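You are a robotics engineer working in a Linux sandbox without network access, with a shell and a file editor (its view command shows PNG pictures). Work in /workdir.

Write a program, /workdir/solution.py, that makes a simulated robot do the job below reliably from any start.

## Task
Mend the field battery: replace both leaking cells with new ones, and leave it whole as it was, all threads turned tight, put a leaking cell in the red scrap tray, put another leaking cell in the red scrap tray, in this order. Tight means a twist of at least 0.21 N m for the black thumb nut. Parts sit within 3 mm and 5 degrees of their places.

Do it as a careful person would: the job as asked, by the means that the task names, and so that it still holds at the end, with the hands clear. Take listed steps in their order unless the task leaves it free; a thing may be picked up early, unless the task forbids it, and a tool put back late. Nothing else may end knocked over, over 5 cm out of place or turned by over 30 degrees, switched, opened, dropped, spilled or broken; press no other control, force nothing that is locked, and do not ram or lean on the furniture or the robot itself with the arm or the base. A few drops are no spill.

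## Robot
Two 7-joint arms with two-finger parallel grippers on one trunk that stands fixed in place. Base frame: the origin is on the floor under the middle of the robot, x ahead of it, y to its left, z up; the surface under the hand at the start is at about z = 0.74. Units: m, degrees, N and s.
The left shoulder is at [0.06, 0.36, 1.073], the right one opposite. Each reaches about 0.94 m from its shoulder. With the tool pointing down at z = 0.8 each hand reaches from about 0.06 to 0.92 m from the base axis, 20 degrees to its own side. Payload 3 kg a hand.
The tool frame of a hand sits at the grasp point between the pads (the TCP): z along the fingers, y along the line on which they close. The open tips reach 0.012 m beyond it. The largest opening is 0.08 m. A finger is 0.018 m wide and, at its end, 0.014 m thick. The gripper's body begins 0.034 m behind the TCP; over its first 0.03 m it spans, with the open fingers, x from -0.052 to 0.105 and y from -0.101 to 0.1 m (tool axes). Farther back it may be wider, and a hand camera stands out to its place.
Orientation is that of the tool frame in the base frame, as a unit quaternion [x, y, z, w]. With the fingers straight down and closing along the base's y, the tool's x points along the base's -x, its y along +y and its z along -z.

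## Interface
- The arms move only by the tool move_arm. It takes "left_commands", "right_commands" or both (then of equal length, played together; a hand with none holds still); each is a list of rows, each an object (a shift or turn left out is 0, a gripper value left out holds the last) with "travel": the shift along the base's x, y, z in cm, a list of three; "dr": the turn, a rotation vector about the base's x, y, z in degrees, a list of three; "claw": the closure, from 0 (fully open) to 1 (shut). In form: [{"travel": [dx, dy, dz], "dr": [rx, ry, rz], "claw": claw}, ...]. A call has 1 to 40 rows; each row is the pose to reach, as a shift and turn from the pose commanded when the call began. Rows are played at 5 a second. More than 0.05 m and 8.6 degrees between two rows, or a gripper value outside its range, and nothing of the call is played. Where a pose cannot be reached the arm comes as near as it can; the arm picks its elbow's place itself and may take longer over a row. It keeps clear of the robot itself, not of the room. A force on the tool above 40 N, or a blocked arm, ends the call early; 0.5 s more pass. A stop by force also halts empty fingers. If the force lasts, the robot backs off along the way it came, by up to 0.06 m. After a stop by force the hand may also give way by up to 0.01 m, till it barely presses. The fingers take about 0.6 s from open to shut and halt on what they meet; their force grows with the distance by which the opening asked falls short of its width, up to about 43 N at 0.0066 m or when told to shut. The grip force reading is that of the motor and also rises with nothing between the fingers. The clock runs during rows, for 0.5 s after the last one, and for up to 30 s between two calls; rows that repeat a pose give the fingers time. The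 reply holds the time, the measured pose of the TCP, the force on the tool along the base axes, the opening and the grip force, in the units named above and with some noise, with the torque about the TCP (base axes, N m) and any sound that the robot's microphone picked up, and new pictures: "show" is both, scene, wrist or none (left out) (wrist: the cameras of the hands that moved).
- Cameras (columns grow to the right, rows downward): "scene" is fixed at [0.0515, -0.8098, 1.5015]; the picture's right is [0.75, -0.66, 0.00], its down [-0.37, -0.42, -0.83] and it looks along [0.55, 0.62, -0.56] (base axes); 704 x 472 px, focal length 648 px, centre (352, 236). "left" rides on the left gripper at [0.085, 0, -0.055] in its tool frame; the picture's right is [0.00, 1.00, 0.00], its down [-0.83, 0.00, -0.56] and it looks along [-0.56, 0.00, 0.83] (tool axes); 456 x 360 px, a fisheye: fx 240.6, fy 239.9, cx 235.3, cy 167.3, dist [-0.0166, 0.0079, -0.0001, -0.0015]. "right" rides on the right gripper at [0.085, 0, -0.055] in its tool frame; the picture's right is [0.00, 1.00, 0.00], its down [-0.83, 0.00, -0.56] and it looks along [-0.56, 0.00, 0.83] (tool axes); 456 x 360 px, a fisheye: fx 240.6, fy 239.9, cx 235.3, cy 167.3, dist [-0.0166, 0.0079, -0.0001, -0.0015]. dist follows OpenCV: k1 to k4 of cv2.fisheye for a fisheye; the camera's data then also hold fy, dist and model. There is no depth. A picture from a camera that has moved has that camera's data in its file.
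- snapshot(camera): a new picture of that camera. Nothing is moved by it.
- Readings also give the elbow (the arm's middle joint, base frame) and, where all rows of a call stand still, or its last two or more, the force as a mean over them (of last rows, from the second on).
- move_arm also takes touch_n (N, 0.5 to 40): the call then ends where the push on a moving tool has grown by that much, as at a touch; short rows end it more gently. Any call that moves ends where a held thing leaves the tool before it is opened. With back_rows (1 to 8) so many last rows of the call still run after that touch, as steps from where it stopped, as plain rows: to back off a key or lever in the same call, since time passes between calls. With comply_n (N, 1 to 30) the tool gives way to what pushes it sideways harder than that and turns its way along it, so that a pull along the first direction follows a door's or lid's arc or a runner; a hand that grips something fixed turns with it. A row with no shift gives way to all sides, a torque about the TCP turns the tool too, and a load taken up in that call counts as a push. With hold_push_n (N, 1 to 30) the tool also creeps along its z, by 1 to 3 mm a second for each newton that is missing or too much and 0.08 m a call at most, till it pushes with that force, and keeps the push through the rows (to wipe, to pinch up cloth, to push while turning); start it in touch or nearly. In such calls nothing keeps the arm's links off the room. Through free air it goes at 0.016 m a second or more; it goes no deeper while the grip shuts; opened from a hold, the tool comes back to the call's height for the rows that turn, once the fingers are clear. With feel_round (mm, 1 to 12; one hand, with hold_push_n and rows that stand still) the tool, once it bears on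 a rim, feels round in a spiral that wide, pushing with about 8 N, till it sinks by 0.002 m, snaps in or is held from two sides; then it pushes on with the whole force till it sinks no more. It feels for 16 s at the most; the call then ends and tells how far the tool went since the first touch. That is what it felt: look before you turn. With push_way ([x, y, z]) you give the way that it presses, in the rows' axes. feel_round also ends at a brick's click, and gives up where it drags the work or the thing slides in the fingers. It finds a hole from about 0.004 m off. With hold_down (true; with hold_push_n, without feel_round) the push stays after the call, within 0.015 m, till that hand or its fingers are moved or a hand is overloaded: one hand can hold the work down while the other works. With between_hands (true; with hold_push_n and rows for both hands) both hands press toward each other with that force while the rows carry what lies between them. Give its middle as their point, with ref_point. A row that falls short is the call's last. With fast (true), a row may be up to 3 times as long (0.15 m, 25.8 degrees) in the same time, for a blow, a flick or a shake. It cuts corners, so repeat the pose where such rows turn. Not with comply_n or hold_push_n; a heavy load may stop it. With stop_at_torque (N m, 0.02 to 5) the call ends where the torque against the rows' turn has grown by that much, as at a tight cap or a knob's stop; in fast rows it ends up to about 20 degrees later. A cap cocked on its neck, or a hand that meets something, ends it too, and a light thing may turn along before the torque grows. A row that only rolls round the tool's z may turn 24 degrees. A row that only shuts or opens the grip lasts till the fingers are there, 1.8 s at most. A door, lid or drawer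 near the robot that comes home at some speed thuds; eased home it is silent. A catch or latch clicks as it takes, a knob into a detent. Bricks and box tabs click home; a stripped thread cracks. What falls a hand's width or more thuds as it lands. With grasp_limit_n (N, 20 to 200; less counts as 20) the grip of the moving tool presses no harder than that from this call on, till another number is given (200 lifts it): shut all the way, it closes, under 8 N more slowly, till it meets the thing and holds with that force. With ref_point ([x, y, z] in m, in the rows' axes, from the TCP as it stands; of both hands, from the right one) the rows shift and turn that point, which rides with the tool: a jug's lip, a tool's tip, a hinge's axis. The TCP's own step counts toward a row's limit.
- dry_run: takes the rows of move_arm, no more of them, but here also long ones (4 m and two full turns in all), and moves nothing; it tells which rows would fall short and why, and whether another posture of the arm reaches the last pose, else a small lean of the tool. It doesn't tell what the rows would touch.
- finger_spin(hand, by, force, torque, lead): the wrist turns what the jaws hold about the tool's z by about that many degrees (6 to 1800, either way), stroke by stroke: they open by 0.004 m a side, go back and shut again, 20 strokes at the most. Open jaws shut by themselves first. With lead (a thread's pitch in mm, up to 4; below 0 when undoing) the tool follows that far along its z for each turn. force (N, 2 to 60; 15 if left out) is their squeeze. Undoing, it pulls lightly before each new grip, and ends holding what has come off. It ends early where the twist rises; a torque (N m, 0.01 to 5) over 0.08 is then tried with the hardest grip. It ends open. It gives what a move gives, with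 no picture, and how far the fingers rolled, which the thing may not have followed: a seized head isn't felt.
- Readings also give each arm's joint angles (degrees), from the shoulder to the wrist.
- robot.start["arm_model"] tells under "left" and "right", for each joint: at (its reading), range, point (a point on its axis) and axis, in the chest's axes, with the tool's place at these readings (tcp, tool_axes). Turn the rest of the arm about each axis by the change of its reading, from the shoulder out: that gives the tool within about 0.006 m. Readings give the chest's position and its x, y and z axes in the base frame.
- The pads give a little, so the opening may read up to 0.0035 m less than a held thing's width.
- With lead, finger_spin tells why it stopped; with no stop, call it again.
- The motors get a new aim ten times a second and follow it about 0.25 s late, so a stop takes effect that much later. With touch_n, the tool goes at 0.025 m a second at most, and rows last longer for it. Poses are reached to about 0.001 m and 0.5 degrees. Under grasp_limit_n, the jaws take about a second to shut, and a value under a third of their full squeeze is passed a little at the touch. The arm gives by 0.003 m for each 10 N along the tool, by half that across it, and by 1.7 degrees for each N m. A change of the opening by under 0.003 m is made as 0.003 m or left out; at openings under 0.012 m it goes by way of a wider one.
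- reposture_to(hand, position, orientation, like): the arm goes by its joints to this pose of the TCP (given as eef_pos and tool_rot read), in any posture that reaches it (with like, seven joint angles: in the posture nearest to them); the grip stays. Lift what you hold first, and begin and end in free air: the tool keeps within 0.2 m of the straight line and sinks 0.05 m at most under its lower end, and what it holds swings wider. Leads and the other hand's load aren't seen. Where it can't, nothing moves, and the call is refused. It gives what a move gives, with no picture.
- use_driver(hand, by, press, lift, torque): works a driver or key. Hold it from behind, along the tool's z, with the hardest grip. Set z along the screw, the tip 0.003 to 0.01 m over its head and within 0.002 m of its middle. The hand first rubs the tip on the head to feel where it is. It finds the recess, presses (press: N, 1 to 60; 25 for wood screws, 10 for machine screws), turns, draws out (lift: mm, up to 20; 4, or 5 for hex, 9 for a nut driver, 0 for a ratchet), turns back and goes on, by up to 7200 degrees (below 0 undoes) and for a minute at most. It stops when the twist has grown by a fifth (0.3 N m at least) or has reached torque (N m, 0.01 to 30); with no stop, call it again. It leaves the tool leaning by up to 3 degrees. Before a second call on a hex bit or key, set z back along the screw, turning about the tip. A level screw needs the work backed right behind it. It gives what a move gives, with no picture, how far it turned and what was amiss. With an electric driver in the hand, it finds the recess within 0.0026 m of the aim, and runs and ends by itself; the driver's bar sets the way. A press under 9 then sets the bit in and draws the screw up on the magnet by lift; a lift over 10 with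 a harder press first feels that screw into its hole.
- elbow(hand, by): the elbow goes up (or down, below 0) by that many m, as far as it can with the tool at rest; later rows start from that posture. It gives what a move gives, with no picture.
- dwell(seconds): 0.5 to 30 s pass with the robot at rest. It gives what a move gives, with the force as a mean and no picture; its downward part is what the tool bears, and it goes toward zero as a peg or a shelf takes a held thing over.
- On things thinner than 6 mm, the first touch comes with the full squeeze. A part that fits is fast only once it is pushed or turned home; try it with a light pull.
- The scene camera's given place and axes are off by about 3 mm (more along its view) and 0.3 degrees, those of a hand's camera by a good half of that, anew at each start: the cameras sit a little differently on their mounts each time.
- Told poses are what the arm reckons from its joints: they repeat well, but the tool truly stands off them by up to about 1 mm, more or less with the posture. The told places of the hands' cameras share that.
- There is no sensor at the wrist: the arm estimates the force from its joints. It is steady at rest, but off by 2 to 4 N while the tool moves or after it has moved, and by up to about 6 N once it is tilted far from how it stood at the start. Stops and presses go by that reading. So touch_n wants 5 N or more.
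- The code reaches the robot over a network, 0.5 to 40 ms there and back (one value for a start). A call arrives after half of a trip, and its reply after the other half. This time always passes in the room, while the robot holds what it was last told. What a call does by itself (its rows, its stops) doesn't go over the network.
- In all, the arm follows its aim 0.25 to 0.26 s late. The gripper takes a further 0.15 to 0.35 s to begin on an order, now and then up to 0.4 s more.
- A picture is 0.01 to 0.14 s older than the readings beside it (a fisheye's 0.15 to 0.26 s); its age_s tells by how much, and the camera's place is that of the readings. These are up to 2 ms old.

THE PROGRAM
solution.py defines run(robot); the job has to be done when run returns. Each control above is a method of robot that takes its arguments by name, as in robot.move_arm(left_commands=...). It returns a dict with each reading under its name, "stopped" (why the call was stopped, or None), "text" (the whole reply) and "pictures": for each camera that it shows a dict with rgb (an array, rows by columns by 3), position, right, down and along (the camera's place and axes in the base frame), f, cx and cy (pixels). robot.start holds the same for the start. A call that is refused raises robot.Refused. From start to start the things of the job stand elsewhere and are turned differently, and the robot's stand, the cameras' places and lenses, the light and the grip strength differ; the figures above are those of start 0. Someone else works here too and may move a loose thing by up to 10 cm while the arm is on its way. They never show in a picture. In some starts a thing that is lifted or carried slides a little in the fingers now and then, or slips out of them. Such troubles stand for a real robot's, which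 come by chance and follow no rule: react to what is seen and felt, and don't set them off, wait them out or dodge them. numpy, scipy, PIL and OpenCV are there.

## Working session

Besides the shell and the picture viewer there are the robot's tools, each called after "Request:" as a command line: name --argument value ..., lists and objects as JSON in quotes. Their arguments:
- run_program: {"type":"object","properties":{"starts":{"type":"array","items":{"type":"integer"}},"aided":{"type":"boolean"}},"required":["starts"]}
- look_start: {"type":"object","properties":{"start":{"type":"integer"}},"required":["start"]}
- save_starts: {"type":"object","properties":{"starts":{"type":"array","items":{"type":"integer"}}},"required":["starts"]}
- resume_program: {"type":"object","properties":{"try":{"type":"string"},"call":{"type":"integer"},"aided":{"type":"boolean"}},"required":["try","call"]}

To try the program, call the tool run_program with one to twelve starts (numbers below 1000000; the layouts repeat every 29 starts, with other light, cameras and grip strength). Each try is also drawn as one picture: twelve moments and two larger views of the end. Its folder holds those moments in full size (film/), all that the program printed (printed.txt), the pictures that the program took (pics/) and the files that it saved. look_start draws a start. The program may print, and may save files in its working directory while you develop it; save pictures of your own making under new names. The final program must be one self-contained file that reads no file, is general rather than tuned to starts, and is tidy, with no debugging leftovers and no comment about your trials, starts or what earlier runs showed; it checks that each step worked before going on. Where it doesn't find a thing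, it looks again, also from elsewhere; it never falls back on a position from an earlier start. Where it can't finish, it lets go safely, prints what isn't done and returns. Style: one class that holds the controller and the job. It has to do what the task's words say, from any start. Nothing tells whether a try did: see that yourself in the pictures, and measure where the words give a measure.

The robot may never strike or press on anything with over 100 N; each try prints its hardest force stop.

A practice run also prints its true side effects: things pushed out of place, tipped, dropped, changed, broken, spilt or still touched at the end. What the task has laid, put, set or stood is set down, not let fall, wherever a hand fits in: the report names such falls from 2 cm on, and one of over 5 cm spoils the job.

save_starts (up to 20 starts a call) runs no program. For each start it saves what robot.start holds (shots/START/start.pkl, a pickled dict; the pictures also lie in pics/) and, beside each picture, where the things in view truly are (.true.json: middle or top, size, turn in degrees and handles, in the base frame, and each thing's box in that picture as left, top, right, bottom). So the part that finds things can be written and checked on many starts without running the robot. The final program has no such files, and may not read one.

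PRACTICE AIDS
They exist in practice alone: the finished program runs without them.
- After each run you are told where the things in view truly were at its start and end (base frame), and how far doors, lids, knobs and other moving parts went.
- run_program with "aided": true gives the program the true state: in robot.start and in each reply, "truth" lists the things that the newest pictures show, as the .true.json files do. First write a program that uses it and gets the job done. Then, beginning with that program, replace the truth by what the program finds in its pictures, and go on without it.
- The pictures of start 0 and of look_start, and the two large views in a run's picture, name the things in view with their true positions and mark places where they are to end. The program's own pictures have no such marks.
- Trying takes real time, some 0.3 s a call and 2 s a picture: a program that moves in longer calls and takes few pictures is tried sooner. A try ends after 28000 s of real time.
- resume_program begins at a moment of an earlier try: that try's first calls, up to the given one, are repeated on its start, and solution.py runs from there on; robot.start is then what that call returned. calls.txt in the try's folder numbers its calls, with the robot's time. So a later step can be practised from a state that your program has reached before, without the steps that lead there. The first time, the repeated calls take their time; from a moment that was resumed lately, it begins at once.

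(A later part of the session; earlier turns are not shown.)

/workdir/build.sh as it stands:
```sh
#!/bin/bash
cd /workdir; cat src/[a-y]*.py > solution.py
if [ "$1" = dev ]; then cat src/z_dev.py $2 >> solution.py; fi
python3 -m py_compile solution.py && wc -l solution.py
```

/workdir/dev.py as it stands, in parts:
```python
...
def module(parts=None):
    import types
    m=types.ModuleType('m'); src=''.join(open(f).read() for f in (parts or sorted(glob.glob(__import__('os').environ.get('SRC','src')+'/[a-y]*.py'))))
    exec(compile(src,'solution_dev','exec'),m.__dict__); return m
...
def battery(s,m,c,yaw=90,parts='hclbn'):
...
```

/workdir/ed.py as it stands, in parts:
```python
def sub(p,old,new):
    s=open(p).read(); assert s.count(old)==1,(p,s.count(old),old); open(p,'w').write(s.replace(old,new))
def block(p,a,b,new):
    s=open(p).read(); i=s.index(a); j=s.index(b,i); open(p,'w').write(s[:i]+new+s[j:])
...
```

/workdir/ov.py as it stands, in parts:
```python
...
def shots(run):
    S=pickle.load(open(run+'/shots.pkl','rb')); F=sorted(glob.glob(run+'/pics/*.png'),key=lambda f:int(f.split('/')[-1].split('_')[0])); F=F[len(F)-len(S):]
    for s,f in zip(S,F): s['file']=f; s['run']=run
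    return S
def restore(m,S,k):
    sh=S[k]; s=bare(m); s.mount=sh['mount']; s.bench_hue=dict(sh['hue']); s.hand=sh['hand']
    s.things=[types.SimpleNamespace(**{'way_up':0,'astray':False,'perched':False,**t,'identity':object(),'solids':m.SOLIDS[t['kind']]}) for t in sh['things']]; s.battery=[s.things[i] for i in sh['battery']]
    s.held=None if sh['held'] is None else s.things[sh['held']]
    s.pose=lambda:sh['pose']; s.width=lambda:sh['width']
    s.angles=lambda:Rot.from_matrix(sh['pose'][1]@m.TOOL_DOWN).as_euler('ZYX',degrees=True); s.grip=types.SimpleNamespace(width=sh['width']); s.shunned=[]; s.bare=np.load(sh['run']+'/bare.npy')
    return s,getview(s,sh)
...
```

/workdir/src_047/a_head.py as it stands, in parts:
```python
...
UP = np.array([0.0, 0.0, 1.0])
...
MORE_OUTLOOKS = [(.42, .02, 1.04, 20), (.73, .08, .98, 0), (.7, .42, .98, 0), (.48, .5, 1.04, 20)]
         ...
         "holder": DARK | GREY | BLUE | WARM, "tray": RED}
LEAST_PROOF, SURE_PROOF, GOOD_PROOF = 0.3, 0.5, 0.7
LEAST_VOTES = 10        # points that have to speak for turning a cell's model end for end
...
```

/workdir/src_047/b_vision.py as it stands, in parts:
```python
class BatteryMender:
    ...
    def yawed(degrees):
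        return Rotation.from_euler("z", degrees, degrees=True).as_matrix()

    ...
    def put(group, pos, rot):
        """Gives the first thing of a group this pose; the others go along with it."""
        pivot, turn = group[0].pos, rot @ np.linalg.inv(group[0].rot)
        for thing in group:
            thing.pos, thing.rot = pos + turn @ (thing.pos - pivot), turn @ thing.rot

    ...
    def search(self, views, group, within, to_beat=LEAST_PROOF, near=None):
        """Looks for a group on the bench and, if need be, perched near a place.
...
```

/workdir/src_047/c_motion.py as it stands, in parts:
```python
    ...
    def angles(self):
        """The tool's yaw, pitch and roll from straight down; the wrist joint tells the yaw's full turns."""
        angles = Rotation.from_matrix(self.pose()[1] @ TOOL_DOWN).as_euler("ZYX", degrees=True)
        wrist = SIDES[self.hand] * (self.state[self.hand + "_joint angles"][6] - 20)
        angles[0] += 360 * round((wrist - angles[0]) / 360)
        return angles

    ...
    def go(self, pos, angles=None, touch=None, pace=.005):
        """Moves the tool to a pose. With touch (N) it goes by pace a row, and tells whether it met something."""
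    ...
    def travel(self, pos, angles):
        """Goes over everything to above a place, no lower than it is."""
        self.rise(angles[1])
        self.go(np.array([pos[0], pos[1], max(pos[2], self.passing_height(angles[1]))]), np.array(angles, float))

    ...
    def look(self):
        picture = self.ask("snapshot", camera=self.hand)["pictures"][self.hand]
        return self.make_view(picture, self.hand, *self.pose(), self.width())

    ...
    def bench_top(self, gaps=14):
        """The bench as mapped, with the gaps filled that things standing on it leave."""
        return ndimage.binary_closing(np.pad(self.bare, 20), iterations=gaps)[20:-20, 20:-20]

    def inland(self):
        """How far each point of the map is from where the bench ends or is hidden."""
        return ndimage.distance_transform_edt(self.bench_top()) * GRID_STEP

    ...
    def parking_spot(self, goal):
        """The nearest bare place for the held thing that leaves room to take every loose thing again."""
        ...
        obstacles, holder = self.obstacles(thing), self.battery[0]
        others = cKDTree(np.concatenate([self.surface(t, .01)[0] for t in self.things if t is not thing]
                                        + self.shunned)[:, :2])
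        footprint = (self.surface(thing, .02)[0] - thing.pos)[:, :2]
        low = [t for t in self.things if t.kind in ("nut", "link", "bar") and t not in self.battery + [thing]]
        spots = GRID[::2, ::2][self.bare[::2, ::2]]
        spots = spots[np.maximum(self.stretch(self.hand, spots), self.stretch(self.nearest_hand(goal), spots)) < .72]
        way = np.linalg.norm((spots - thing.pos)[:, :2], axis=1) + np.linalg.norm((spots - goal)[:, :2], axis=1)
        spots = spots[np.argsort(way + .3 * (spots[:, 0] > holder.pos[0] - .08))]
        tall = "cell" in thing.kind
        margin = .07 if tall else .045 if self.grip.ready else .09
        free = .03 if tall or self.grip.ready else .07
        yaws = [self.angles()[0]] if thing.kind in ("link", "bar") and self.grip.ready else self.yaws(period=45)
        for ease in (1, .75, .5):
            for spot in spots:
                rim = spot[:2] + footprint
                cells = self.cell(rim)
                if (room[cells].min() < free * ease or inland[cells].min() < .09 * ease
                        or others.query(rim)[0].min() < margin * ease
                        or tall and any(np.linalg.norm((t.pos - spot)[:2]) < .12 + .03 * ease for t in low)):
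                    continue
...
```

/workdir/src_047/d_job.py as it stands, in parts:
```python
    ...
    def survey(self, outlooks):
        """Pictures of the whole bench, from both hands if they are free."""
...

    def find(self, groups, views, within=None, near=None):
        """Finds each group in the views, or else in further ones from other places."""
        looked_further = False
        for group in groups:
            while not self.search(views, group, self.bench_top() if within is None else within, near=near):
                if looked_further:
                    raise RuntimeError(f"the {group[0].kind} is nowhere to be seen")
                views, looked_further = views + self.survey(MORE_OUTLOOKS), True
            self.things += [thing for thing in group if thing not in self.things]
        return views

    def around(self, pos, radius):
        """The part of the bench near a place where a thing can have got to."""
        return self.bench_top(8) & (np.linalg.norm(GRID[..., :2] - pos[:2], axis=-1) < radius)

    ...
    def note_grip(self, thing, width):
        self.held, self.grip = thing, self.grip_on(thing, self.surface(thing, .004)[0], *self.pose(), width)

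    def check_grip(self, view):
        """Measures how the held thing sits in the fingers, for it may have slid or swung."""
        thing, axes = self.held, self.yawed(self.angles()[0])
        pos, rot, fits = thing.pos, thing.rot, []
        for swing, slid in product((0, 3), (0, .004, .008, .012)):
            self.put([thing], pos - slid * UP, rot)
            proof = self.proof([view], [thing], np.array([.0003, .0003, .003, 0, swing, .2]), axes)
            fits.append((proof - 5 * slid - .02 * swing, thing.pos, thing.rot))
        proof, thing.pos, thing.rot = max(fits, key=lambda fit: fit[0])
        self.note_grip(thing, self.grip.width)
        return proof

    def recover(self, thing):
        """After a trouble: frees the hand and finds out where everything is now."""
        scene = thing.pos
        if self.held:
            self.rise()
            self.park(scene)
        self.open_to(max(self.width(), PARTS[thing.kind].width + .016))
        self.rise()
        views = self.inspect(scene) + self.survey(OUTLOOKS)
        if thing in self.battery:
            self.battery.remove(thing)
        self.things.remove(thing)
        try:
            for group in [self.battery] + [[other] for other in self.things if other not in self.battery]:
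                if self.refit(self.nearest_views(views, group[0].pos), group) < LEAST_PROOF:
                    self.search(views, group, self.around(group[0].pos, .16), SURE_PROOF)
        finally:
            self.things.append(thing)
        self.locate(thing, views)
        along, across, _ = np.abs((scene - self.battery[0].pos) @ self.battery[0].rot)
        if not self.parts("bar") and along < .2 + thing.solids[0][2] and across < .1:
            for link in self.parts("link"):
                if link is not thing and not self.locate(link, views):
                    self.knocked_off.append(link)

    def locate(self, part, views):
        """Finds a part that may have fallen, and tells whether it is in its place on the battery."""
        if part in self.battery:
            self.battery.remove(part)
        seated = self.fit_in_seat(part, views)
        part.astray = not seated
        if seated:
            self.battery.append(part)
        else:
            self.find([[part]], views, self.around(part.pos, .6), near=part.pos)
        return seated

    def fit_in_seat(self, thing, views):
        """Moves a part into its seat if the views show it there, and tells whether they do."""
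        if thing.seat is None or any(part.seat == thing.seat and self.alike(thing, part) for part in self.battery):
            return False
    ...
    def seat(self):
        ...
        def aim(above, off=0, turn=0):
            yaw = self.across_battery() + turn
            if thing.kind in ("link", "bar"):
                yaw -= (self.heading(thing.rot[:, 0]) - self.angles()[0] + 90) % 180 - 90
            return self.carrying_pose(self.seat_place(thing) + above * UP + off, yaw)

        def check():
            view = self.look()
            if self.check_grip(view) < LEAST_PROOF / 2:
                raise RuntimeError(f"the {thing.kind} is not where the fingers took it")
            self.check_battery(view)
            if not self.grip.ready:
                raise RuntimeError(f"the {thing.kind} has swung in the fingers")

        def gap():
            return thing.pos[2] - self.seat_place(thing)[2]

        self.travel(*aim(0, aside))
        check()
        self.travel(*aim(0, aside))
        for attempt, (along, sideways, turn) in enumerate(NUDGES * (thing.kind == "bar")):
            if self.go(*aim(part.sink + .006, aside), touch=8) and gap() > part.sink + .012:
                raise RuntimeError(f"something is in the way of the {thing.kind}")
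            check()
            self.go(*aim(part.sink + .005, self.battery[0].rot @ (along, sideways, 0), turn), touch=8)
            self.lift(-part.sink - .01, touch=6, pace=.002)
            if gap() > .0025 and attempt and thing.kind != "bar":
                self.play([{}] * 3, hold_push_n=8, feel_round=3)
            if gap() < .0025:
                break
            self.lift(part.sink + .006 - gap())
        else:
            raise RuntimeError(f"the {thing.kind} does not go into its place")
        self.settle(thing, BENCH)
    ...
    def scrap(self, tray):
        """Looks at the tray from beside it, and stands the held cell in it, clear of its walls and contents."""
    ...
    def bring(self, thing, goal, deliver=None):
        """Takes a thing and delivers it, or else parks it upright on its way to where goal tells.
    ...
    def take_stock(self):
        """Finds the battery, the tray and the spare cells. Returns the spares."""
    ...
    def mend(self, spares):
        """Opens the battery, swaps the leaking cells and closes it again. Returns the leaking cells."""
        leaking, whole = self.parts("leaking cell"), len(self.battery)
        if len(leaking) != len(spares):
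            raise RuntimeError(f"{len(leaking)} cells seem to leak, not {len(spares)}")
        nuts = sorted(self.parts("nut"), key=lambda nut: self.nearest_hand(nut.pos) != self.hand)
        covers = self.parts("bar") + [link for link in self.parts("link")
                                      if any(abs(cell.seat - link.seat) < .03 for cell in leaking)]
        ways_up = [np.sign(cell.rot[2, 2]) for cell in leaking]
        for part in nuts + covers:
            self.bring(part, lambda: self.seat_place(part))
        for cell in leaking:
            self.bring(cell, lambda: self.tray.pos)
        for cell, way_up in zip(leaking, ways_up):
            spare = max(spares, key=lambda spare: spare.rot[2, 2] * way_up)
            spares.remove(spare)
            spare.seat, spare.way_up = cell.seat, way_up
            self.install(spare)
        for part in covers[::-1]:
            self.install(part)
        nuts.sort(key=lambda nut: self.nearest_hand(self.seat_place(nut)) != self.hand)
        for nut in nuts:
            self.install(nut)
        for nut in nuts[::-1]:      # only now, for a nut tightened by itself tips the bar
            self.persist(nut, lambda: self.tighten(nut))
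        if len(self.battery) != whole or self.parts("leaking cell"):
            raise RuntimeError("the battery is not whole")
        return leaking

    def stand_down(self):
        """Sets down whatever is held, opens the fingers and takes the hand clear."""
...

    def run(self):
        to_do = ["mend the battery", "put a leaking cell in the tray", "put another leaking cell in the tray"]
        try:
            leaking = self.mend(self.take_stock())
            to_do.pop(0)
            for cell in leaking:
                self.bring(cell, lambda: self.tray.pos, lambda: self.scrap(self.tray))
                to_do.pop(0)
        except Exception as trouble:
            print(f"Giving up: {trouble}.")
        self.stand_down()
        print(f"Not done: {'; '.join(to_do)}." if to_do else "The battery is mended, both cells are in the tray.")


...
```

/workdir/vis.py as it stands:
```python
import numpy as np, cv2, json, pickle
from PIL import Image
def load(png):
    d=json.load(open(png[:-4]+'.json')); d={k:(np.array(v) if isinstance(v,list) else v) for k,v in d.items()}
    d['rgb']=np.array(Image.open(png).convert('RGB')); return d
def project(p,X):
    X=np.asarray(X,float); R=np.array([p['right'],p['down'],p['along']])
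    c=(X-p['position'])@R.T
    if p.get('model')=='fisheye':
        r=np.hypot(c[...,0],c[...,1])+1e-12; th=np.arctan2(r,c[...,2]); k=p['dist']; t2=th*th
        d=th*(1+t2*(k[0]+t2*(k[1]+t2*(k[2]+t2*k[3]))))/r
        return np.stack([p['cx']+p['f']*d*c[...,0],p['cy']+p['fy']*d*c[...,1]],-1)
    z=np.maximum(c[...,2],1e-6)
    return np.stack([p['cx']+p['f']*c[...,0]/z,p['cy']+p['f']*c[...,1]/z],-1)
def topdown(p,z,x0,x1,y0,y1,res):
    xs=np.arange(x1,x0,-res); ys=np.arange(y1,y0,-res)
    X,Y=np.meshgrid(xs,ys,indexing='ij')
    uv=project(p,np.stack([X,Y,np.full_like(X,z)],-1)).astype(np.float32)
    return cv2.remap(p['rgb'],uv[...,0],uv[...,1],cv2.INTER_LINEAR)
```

View /workdir/v/a.png

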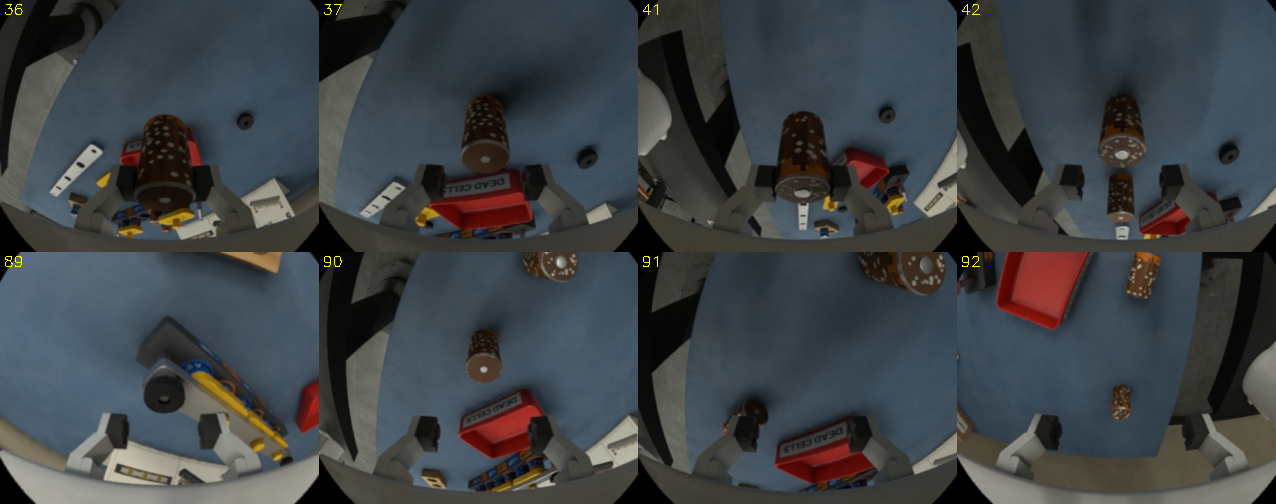

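```bash
cd /workdir; cp probe.py probe_series.py; cat > probe.py <<'E'
import numpy as np
def run(robot):
    def show(tag, r):
        print(tag, r.get("t"), r.get("left_eef_pos"), r.get("left_wrist_force"), [(t["centre"], t["tilt"]) for t in r.get("truth", []) if "leaking" in t["name"]])
    show("start", robot.start)
    for k in range(2):
        show("wait", robot.move_arm(left_commands=[{}]))
    for k in range(6):
        show(k, robot.move_arm(left_commands=[{"travel": [0, 0, -.43]}, {"travel": [0, 0, -.86]}], touch_n=8))
    show("wait", robot.move_arm(left_commands=[{}]))
E
cp probe.py solution.py
```

```text
(no output)
```

Request:
resume_program --try "044_start61" --call 586 --aided true

```text
start 61: the program ran to its end; ended at 924 s after 9 calls; force stops 0; side effects: none; picture: runs/056_start61/film.png
truly, at the start (base frame, m): blue dry cell middle [0.635, 0.115, 0.778], turned -90.0 degrees; blue dry cell middle [0.635, 0.069, 0.778], turned -90.0 degrees; blue dry cell middle [0.733, -0.036, 0.77], turned -55.0 degrees; blue dry cell middle [0.48, -0.173, 0.776], turned -59.0 degrees; blue dry cell middle [0.635, -0.069, 0.778], turned -90.0 degrees; blue dry cell middle [0.635, -0.115, 0.778], turned -90.0 degrees; yellow cell link middle [0.635, 0.092, 0.819], turned -90.0 degrees; yellow cell link middle [0.635, 0.0, 0.819], turned -90.0 degrees; yellow cell link middle [0.635, -0.092, 0.819], turned -90.0 degrees; clamp bar middle [0.635, 0.0, 0.82], turned -90.0 degrees; black thumb nut middle [0.635, 0.16, 0.833], turned -90.0 degrees; black thumb nut middle [0.635, -0.16, 0.833], turned -90.0 degrees; leaking cell middle [0.635, 0.023, 0.778], turned -90.0 degrees; leaking cell middle [0.635, -0.023, 0.778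], turned -90.0 degrees; cells scrap top [0.508, 0.181, 0.744], turned -116.0 degrees; red scrap tray middle [0.508, 0.181, 0.76], turned -116.0 degrees
truly, at the end (base frame, m): blue dry cell middle [0.634, 0.115, 0.778], turned -90.0 degrees; blue dry cell middle [0.634, 0.069, 0.778], turned -90.0 degrees; blue dry cell middle [0.634, 0.023, 0.778], turned -130.0 degrees; blue dry cell middle [0.634, -0.023, 0.778], turned -29.0 degrees; blue dry cell middle [0.633, -0.069, 0.778], turned -90.0 degrees; blue dry cell middle [0.633, -0.115, 0.778], turned -90.0 degrees; yellow cell link middle [0.633, 0.092, 0.819], turned -90.0 degrees; yellow cell link middle [0.633, 0.0, 0.819], turned -91.0 degrees; yellow cell link middle [0.632, -0.092, 0.819], turned -91.0 degrees; clamp bar middle [0.633, 0.001, 0.82], turned -90.0 degrees; black thumb nut middle [0.635, 0.16, 0.833], turned 4.0 degrees; black thumb nut middle [0.633, -0.16, 0.833], turned 138.0 degrees; leaking cell middle [0.401, 0.401, 0.77], turned -90.0 degrees; leaking cell middle [0.373, 0.192, 0.757], turned -13.0 degrees; cells scrap top [0.508, 0.181, 0.744], turned -116.0 degrees; red scrap tray middle [0.508, 0.181, 0.76], turned -116.0 degrees
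start 916.2 [0.3988, 0.2897, 0.873] [-1.0, -0.1, 0.3] [([0.401, 0.401, 0.77], 0), ([0.399, 0.289, 0.77], 180)]
wait 916.9 [0.3988, 0.2897, 0.873] [-0.9, -0.1, 0.3] [([0.401, 0.401, 0.77], 0), ([0.399, 0.289, 0.77], 180)]
wait 917.6 [0.3988, 0.2897, 0.873] [-0.9, -0.2, 0.2] [([0.401, 0.401, 0.77], 0), ([0.399, 0.289, 0.77], 180)]
0 918.6 [0.3996, 0.2897, 0.8639] [0.3, -0.7, 0.9] [([0.401, 0.401, 0.77], 0), ([0.399, 0.289, 0.77], 180)]
1 919.5 [0.3994, 0.2897, 0.8551] [-0.1, -2.3, 1.6] [([0.401, 0.401, 0.77], 0), ([0.399, 0.289, 0.77], 180)]
2 920.5 [0.3993, 0.2898, 0.8472] [0.6, -1.8, 0.2] [([0.401, 0.401, 0.77], 0), ([0.383, 0.23, 0.757], 90)]
3 921.4 [0.3992, 0.2899, 0.8387] [-0.4, -2.5, 0.2] [([0.401, 0.401, 0.77], 0), ([0.373, 0.192, 0.757], 90)]
4 922.3 [0.3989, 0.2897, 0.8298] [0.0, -1.3, -1.2] [([0.401, 0.401, 0.77], 0), ([0.373, 0.192, 0.757], 90)]
5 923.2 [0.3993, 0.2901, 0.8208] [-1.5, -1.0, 0.7] [([0.401, 0.401, 0.77], 0), ([0.373, 0.192, 0.757], 90)]
wait 924.0 [0.3994, 0.2901, 0.8208] [-1.4, -1.2, 1.0] [([0.401, 0.401, 0.77], 0), ([0.373, 0.192, 0.757], 90)]
```

```bash
cd /workdir; cp solution_047.py solution.py
```

```text
(no output)
```

```bash
cd /workdir
sed -i 's/and abs(t\["centre"\]\[0\]-.685)>.02\]/and abs(t["centre"][0]-.685)>.02 and t["centre"][2]>.7]/; s/^LEAN, N, SEED, BOX = .*/LEAN, N, SEED, BOX = 12, 45, 5, ((.45, .54), (.2, .4))/; s/go(np.array(\[\*s, .802\]), lean)/go(np.array([*s, .812]), lean, step=.01 if i else .03)/; s/d = p - pos(); n = int(np.linalg.norm(d)\/step)+1/d = p - pos(); n = int(max(np.linalg.norm(d)\/step, np.linalg.norm(dr)\/8))+1/; s/pos() - (0, 0, .022), step=.0015/pos() - (0, 0, .03), step=.0015/' probe_series.py; cp probe_series.py solution.py; grep -n "LEAN\|812" solution.py
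```

```text
3:LEAN, N, SEED, BOX = 12, 45, 5, ((.45, .54), (.2, .4))
22:        lean = level() + np.array([*(LEAN * np.array([np.cos(a := rng.uniform(0, 6.3)), np.sin(a)])), 0])
23:        go(np.array([*s, .812]), lean, step=.01 if i else .03)
```

Request:
resume_program --try "047_start87" --call 241 --aided true

```text
start 87: the program ran to its end; ended at 960 s after 398 calls; force stops 1, the hardest at 40 N; side effects: cells leaky1 on the floor; cells leaky0 is still touched; picture: runs/057_start87/film.png
truly, at the start (base frame, m): blue dry cell middle [0.685, 0.015, 0.778], turned -90.0 degrees; blue dry cell middle [0.685, -0.031, 0.778], turned -90.0 degrees; blue dry cell middle [0.593, -0.238, 0.77], turned 37.0 degrees; blue dry cell middle [0.781, -0.253, 0.776], turned -74.0 degrees; blue dry cell middle [0.685, -0.169, 0.778], turned -90.0 degrees; blue dry cell middle [0.685, -0.215, 0.778], turned -90.0 degrees; yellow cell link middle [0.685, -0.008, 0.819], turned -90.0 degrees; yellow cell link middle [0.685, -0.1, 0.819], turned -90.0 degrees; yellow cell link middle [0.685, -0.192, 0.819], turned -90.0 degrees; clamp bar middle [0.685, -0.1, 0.82], turned -90.0 degrees; black thumb nut middle [0.685, 0.06, 0.833], turned -90.0 degrees; black thumb nut middle [0.685, -0.26, 0.833], turned -90.0 degrees; leaking cell middle [0.685, -0.077, 0.778], turned -90.0 degrees; leaking cell middle [0.685, -0.123, 0.778], turned -90.0 degrees; cells scrap top [0.665, 0.204, 0.744], turned -123.0 degrees; cell holder middle [0.685, -0.1, 0.789], turned -90.0 degrees
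truly, at the end (base frame, m): blue dry cell middle [0.685, 0.016, 0.778], turned -90.0 degrees; blue dry cell middle [0.685, -0.03, 0.778], turned -90.0 degrees; blue dry cell middle [0.593, -0.238, 0.77], turned 37.0 degrees; blue dry cell middle [0.781, -0.253, 0.776], turned -74.0 degrees; blue dry cell middle [0.685, -0.168, 0.778], turned -90.0 degrees; blue dry cell middle [0.684, -0.214, 0.778], turned -90.0 degrees; yellow cell link middle [0.685, -0.007, 0.819], turned -90.0 degrees; yellow cell link middle [0.48, -0.368, 0.758], turned -90.0 degrees; yellow cell link middle [0.685, -0.191, 0.819], turned -90.0 degrees; clamp bar middle [0.497, -0.096, 0.746], turned -90.0 degrees; black thumb nut middle [0.577, 0.032, 0.748], turned -102.0 degrees; black thumb nut middle [0.592, -0.338, 0.748], turned -148.0 degrees; leaking cell middle [0.463, 0.256, 0.782], turned -75.0 degrees; cells scrap top [0.665, 0.204, 0.744], turned -123.0 degrees; red scrap tray middle [0.665, 0.204, 0.76], turned -123.0 degrees; cell holder middle [0.685, -0.099, 0.789], turned -90.0 degrees
start (array([0.543, 0.289, 0.891]), 0) [ 0.08138402 -0.24300579  0.        ]
trials 45 odd stops 1
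```

```bash
cd /workdir; cp solution_047.py solution.py; cut -c1-75 runs/057_start87/log.txt | tail -4
```

```text
41 [0.486 0.319] (array([0.491, 0.319, 0.773]), 12) [1.1, 0.4, 0.7] stopped
42 [0.495 0.338] (array([0.501, 0.336, 0.773]), 11) [-0.1, 1.1, 0.1] stoppe
43 [0.451 0.208] (array([0.448, 0.21 , 0.773]), 12) [1.2, 0.1, 1.2] stopped
44 [0.469 0.241] (array([0.468, 0.244, 0.773]), 12) [0.7, 0.3, 2.4] stopped
```

```bash
cd /workdir; python3 - <<'E'
from ed import *
block(J,"    def find(self, groups","    def around(",'''    def find(self, groups, views):
        """Finds each group in the views, or else in further ones from other places."""
        looked_further = False
        for group in groups:
            while not self.search(views, group, self.bench_top()):
                if looked_further:
                    raise RuntimeError(f"the {group[0].kind} is nowhere to be seen")
                views, looked_further = views + self.survey(MORE_OUTLOOKS), True
            self.things += [thing for thing in group if thing not in self.things]

''')
block(J,"    def check_grip(","    def recover(",'''    def check_grip(self, view, bumped=False):
        """Measures how the held thing sits in the fingers, for it may have slid or swung.

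        A short thing that was taken upright hangs straight, and a seeming swing would have it set down on
        its edge. So it is given one only after a bump, or if it does not fit otherwise.
        """
        thing, axes = self.held, self.yawed(self.angles()[0])
        pos, rot, fits = thing.pos, thing.rot, []
        hangs = self.grip.ready and thing.kind != "bar" and not bumped
        for swing in (0, 3):
            for slid in (0, .004, .008, .012):
                self.put([thing], pos - slid * UP, rot)
                proof = self.proof([view], [thing], np.array([.0003, .0003, .003, 0, swing, .2]), axes)
                fits.append((proof - 5 * slid - .02 * swing, thing.pos, thing.rot))
            proof, thing.pos, thing.rot = max(fits, key=lambda fit: fit[0])
            if hangs and proof > SURE_PROOF:
                break
        self.note_grip(thing, self.grip.width)
        return proof

''')
sub(J,'''        if seated:
            self.battery.append(part)
        else:
            self.find([[part]], views, self.around(part.pos, .6), near=part.pos)
        return seated
''','''        if seated:
            self.battery.append(part)
        elif not self.search(views, [part], self.around(part.pos, .6), CLEAR_PROOF, near=part.pos):
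            views = views + self.survey(MORE_OUTLOOKS)
            needed = CLEAR_PROOF if part.kind == "leaking cell" else LEAST_PROOF    # the wooden block is much like one
            if not self.search(views, [part], self.around(part.pos, .6), needed, near=part.pos):
                raise RuntimeError(f"the {part.kind} is nowhere to be seen")
        return seated
''')
sub(H,"LEAST_PROOF, SURE_PROOF, GOOD_PROOF = 0.3, 0.5, 0.7","LEAST_PROOF, SURE_PROOF, CLEAR_PROOF, GOOD_PROOF = 0.3, 0.5, 0.57, 0.7")
sub(J,'''        def check():
            view = self.look()
            if self.check_grip(view) < LEAST_PROOF / 2:''','''        def check(bumped):
            view = self.look()
            if self.check_grip(view, bumped) < LEAST_PROOF / 2:''')
sub(J,'''        check()
        self.travel(*aim(0, aside))''','''        check(bumped=False)
        self.travel(*aim(0, aside))''')
sub(J,'''            check()
            self.go(*aim(part.sink + .005''','''            check(bumped=attempt > 0)
            self.go(*aim(part.sink + .005''')
sub(M,'''        spots = spots[np.argsort(way + .3 * (spots[:, 0] > holder.pos[0] - .08))]
        tall = "cell" in thing.kind
''','''        tall = "cell" in thing.kind
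        brink = np.maximum(.16 - inland[self.cell(spots)], 0) * tall      # a cell that is toppled rolls
        spots = spots[np.argsort(way + 3 * brink + .3 * (spots[:, 0] > holder.pos[0] - .08))]
''')
block(J,"    def run(self):","\n\ndef run(robot)",'''    def attempt(self, task):
        """Carries out a task, and ends with the hand clear whatever happens. Tells whether it was done."""
        try:
            task()
            return True
        except Exception as trouble:
            print(f"Giving up: {trouble}.")
            self.stand_down()
            return False

    def run(self):
        to_do = ["mend the battery", "put a leaking cell in the tray", "put another leaking cell in the tray"]
        if self.attempt(lambda: self.mend(self.take_stock())):
            to_do.pop(0)
            for cell in [thing for thing in self.things if thing.kind == "leaking cell"]:
                if self.attempt(lambda: self.bring(cell, lambda: self.tray.pos, lambda: self.scrap(self.tray))):
                    to_do.pop(0)
        self.stand_down()
        print(f"Not done: {'; '.join(to_do)}." if to_do else "The battery is mended, both cells are in the tray.")
''')
sub(J,'''"""Opens the battery, swaps the leaking cells and closes it again. Returns the leaking cells."""''','''"""Opens the battery, swaps the leaking cells and closes it again."""''')
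sub(J,'''            raise RuntimeError("the battery is not whole")
        return leaking
''','''            raise RuntimeError("the battery is not whole")
''')
sub(J,'''"""Carries out a task, and ends with the hand clear whatever happens. Tells whether it was done."""''','''"""Carries out a task, or else takes the hand clear. Tells whether it was done."""''')
E
grep -n "NUDGES" src/*.py; grep -n "self.find(" src/*.py; awk 'length>120{print FILENAME": "FNR}' src/[a-y]*.py; sed -n '/def seat(self)/,/def scrap/p' src/d_job.py
```

```text
src/a_head.py:77:NUDGES = np.array([(0, 0, 0), (1, 0, 0), (-1, 0, 0), (0, 0, 1), (0, 0, -1), (0, 1, 0), (0, -1, 0)]) * (.0012, .001, .35)
src/d_job.py:340:        for attempt, (along, sideways, turn) in enumerate(NUDGES * (thing.kind == "bar")):
src/d_job.py:528:            self.find([self.battery], self.survey(OUTLOOKS))
src/d_job.py:576:        self.find([self.battery, [self.tray]] + [[spare] for spare in spares], self.survey(OUTLOOKS))
    def seat(self):
        """Puts the held part in its place on the battery."""
        thing = self.held
        part, across = PARTS[thing.kind], self.battery[0].rot[:, 1]
        aside = -.07 * across * np.sign(across[0]) * (thing.kind == "bar")    # the bar hides what is right below it

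        def aim(above, off=0, turn=0):
            yaw = self.across_battery() + turn
            if thing.kind in ("link", "bar"):
                yaw -= (self.heading(thing.rot[:, 0]) - self.angles()[0] + 90) % 180 - 90
            return self.carrying_pose(self.seat_place(thing) + above * UP + off, yaw)

        def check(bumped):
            view = self.look()
            if self.check_grip(view, bumped) < LEAST_PROOF / 2:
                raise RuntimeError(f"the {thing.kind} is not where the fingers took it")
            self.check_battery(view)
            if not self.grip.ready:
                raise RuntimeError(f"the {thing.kind} has swung in the fingers")

        def gap():
            return thing.pos[2] - self.seat_place(thing)[2]

        self.travel(*aim(0, aside))
        check(bumped=False)
        self.travel(*aim(0, aside))
        for attempt, (along, sideways, turn) in enumerate(NUDGES * (thing.kind == "bar")):
            if self.go(*aim(part.sink + .006, aside), touch=8) and gap() > part.sink + .012:
                raise RuntimeError(f"something is in the way of the {thing.kind}")
            check(bumped=attempt > 0)
            self.go(*aim(part.sink + .005, self.battery[0].rot @ (along, sideways, 0), turn), touch=8)
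            self.lift(-part.sink - .01, touch=6, pace=.002)
            if gap() > .0025 and attempt and thing.kind != "bar":
                self.play([{}] * 3, hold_push_n=8, feel_round=3)
            if gap() < .0025:
                break
            self.lift(part.sink + .006 - gap())
        else:
            raise RuntimeError(f"the {thing.kind} does not go into its place")
        self.settle(thing, BENCH)
        thing.pos = self.seat_place(thing)
        self.battery.append(thing)
        self.check_battery(self.let_go(), thing)

    def scrap(self, tray):
```

```bash
cd /workdir; ./build.sh; cat dev.py | sed -n 1,25p; cat > t24.py <<'E'
# where leaking cells get parked
from ov import *
import sys
m=module()
for run in sorted(glob.glob('runs/04[35]_start*')):
    L=open(run+'/log.txt').read().split('\n'); S=shots(run); out=[]; prev=None
    for i,l in enumerate(L):
        if ' park ' not in l or 'leaking' not in l or len(out)>1: continue
        k=next(int(x.split('#')[1]) for x in L[i:] if ' look #' in x)
        s,_=restore(m,S,k); t=s.held
        if t is None: continue
        s.note_grip(t,.0328); s.can_reach=lambda *a:True
        was=t.pos; t.pos=S[k-1]['things'][S[k]['held']]['pos'] if len(S[k-1]['things'])==len(s.things) else t.pos
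        tray=next(x for x in s.things if x.kind=='tray')
        if prev: s.things[prev[0]].pos=prev[1]+.03*m.UP
        spot,yaw=s.parking_spot(tray.pos); prev=(S[k]['held'],spot); I=s.inland()
        out.append(f"{was[:2].round(2)} {I[s.cell(was)]:.2f} -> {spot[:2].round(2)} {I[s.cell(spot)]:.2f}")
    print(run[5:],'bat',s.battery[0].pos[:2].round(2),'tray',tray.pos[:2].round(2),' | '.join(out))
E
python3 t24.py
```

```text
1599 solution.py
import numpy as np, cv2, json, pickle, glob, re
from PIL import Image
from scipy.spatial.transform import Rotation as Rot
from vis import load
def module(parts=None):
    import types
    m=types.ModuleType('m'); src=''.join(open(f).read() for f in (parts or sorted(glob.glob(__import__('os').environ.get('SRC','src')+'/[a-y]*.py'))))
    exec(compile(src,'solution_dev','exec'),m.__dict__); return m
def bare(m):
    s=m.BatteryMender.__new__(m.BatteryMender); s.mount={h:np.zeros(6) for h in('left','right')}; s.things=[]; s.held=None; s.bench_hue={}; G=m.GRID; s.bare=(abs(G[...,0]-.55)<.2)&(abs(G[...,1])<.55); return s
def probe(run):
    J=json.load(open(run+'/log.json')); F=sorted(glob.glob(run+'/pics/*.png'))[3:]
    return [(t,c,load(f),tr,l) for (t,c,tr,l),f in zip(J,F)]
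def pk(run):
    return [(t,c,r['pictures'][c],r.get('truth'),l) for t,c,r,l in pickle.load(open(run+'/log.pkl','rb'))]
def view(s,e):
    t,c,p,tr,l=e
    return s.make_view(p,c,np.array(l[c+'_eef_pos']),Rot.from_quat(l[c+'_tool_rot']).as_matrix(),l[c+'_grip_width'])
def overlay(s,v,groups,others=(),z=2,box=None):
    im=cv2.resize(v.told['rgb'],None,fx=z,fy=z,interpolation=cv2.INTER_CUBIC)
    im=(255*(im/255.)**.75).astype(np.uint8)
    for g in groups:
        o=[t for h in groups if h is not g for t in h]+list(others)
        P,px,n=s.traces(v,g,o)
        if not len(P): continue
043_start43 bat [ 0.63 -0.05] tray [0.64 0.24] [0.5 0.3] 0.22 -> [0.5 0.3] 0.22 | [0.54 0.4 ] 0.26 -> [0.54 0.4 ] 0.26
043_start44 bat [ 0.69 -0.05] tray [0.72 0.28] [0.58 0.29] 0.25 -> [0.58 0.29] 0.25 | [0.48 0.24] 0.15 -> [0.48 0.24] 0.15
043_start49 bat [0.58 0.05] tray [0.45 0.35] [0.48 0.51] 0.23 -> [0.48 0.51] 0.23 | [0.37 0.5 ] 0.14 -> [0.61 0.32] 0.32
043_start50 bat [0.58 0.05] tray [0.49 0.33] [0.35 0.3 ] 0.12 -> [0.46 0.48] 0.23 | [0.45 0.48] 0.22 -> [0.35 0.3 ] 0.12
043_start52 bat [0.64 0.05] tray [0.62 0.37] [0.48 0.43] 0.20 -> [0.5  0.43] 0.22 | [0.54 0.53] 0.22 -> [0.54 0.53] 0.22
043_start53 bat [ 0.68 -0.  ] tray [0.7 0.3] [0.53 0.3 ] 0.20 -> [0.53 0.3 ] 0.20 | [0.59 0.42] 0.26 -> [0.59 0.42] 0.26
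043_start54 bat [0.68 0.  ] tray [0.55 0.3 ] [0.45 0.4 ] 0.12 -> [0.59 0.46] 0.23 | [0.59 0.46] 0.23 -> [0.48 0.45] 0.15
043_start55 bat [0.68 0.  ] tray [0.65 0.27] [0.54 0.4 ] 0.22 -> [0.54 0.4 ] 0.22 | [0.59 0.5 ] 0.20 -> [0.59 0.5 ] 0.20
043_start56 bat [ 0.63 -0.05] tray [0.64 0.23] [0.48 0.27] 0.19 -> [0.48 0.27] 0.19 | [0.54 0.37] 0.26 -> [0.54 0.37] 0.26
043_start57 bat [ 0.58 -0.  ] tray [0.52 0.29] [0.37 0.29] 0.13 -> [0.38 0.35] 0.15 | [0.38 0.4 ] 0.15 -> [0.45 0.45] 0.22
043_start58 bat [ 0.68 -0.1 ] tray [0.66 0.21] [0.5  0.18] 0.16 -> [0.5  0.18] 0.16 | [0.54 0.29] 0.21 -> [0.54 0.29] 0.21
043_start59 bat [ 0.58 -0.  ] tray [0.5  0.28] [0.35 0.32] 0.11 -> [0.38 0.37] 0.15 | [0.4  0.42] 0.17 -> [0.46 0.45] 0.23
045_start43 bat [ 0.63 -0.05] tray [0.64 0.24] [0.5  0.32] 0.21 -> [0.5  0.32] 0.21 | [0.54 0.42] 0.24 -> [0.54 0.42] 0.24
045_start50 bat [0.58 0.05] tray [0.49 0.33] [0.35 0.3 ] 0.12 -> [0.46 0.48] 0.23 | [0.46 0.48] 0.23 -> [0.35 0.3 ] 0.12
045_start57 bat [ 0.58 -0.  ] tray [0.52 0.29] [0.37 0.27] 0.14 -> [0.38 0.34] 0.15 | [0.38 0.38] 0.15 -> [0.45 0.45] 0.22
045_start60 bat [ 0.63 -0.  ] tray [0.66 0.29] [0.53 0.35] 0.25 -> [0.53 0.35] 0.25 | [0.54 0.46] 0.24 -> [0.54 0.46] 0.24
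045_start61 bat [ 0.63 -0.  ] tray [0.51 0.18] [ 0.4  -0.26] 0.12 -> [0.54 0.5 ] 0.21 | [0.7  0.26] 0.12 -> [0.69 0.27] 0.14
045_start67 bat [ 0.59 -0.  ] tray [0.71 0.24] [0.5  0.42] 0.26 -> [0.5  0.42] 0.26 | [0.58 0.32] 0.34 -> [0.58 0.32] 0.34
```

```bash
cd /workdir; ./build.sh; python3 -m pyflakes solution.py 2>&1 | head
```

```text
1599 solution.py
python3.13: No module named pyflakes
```

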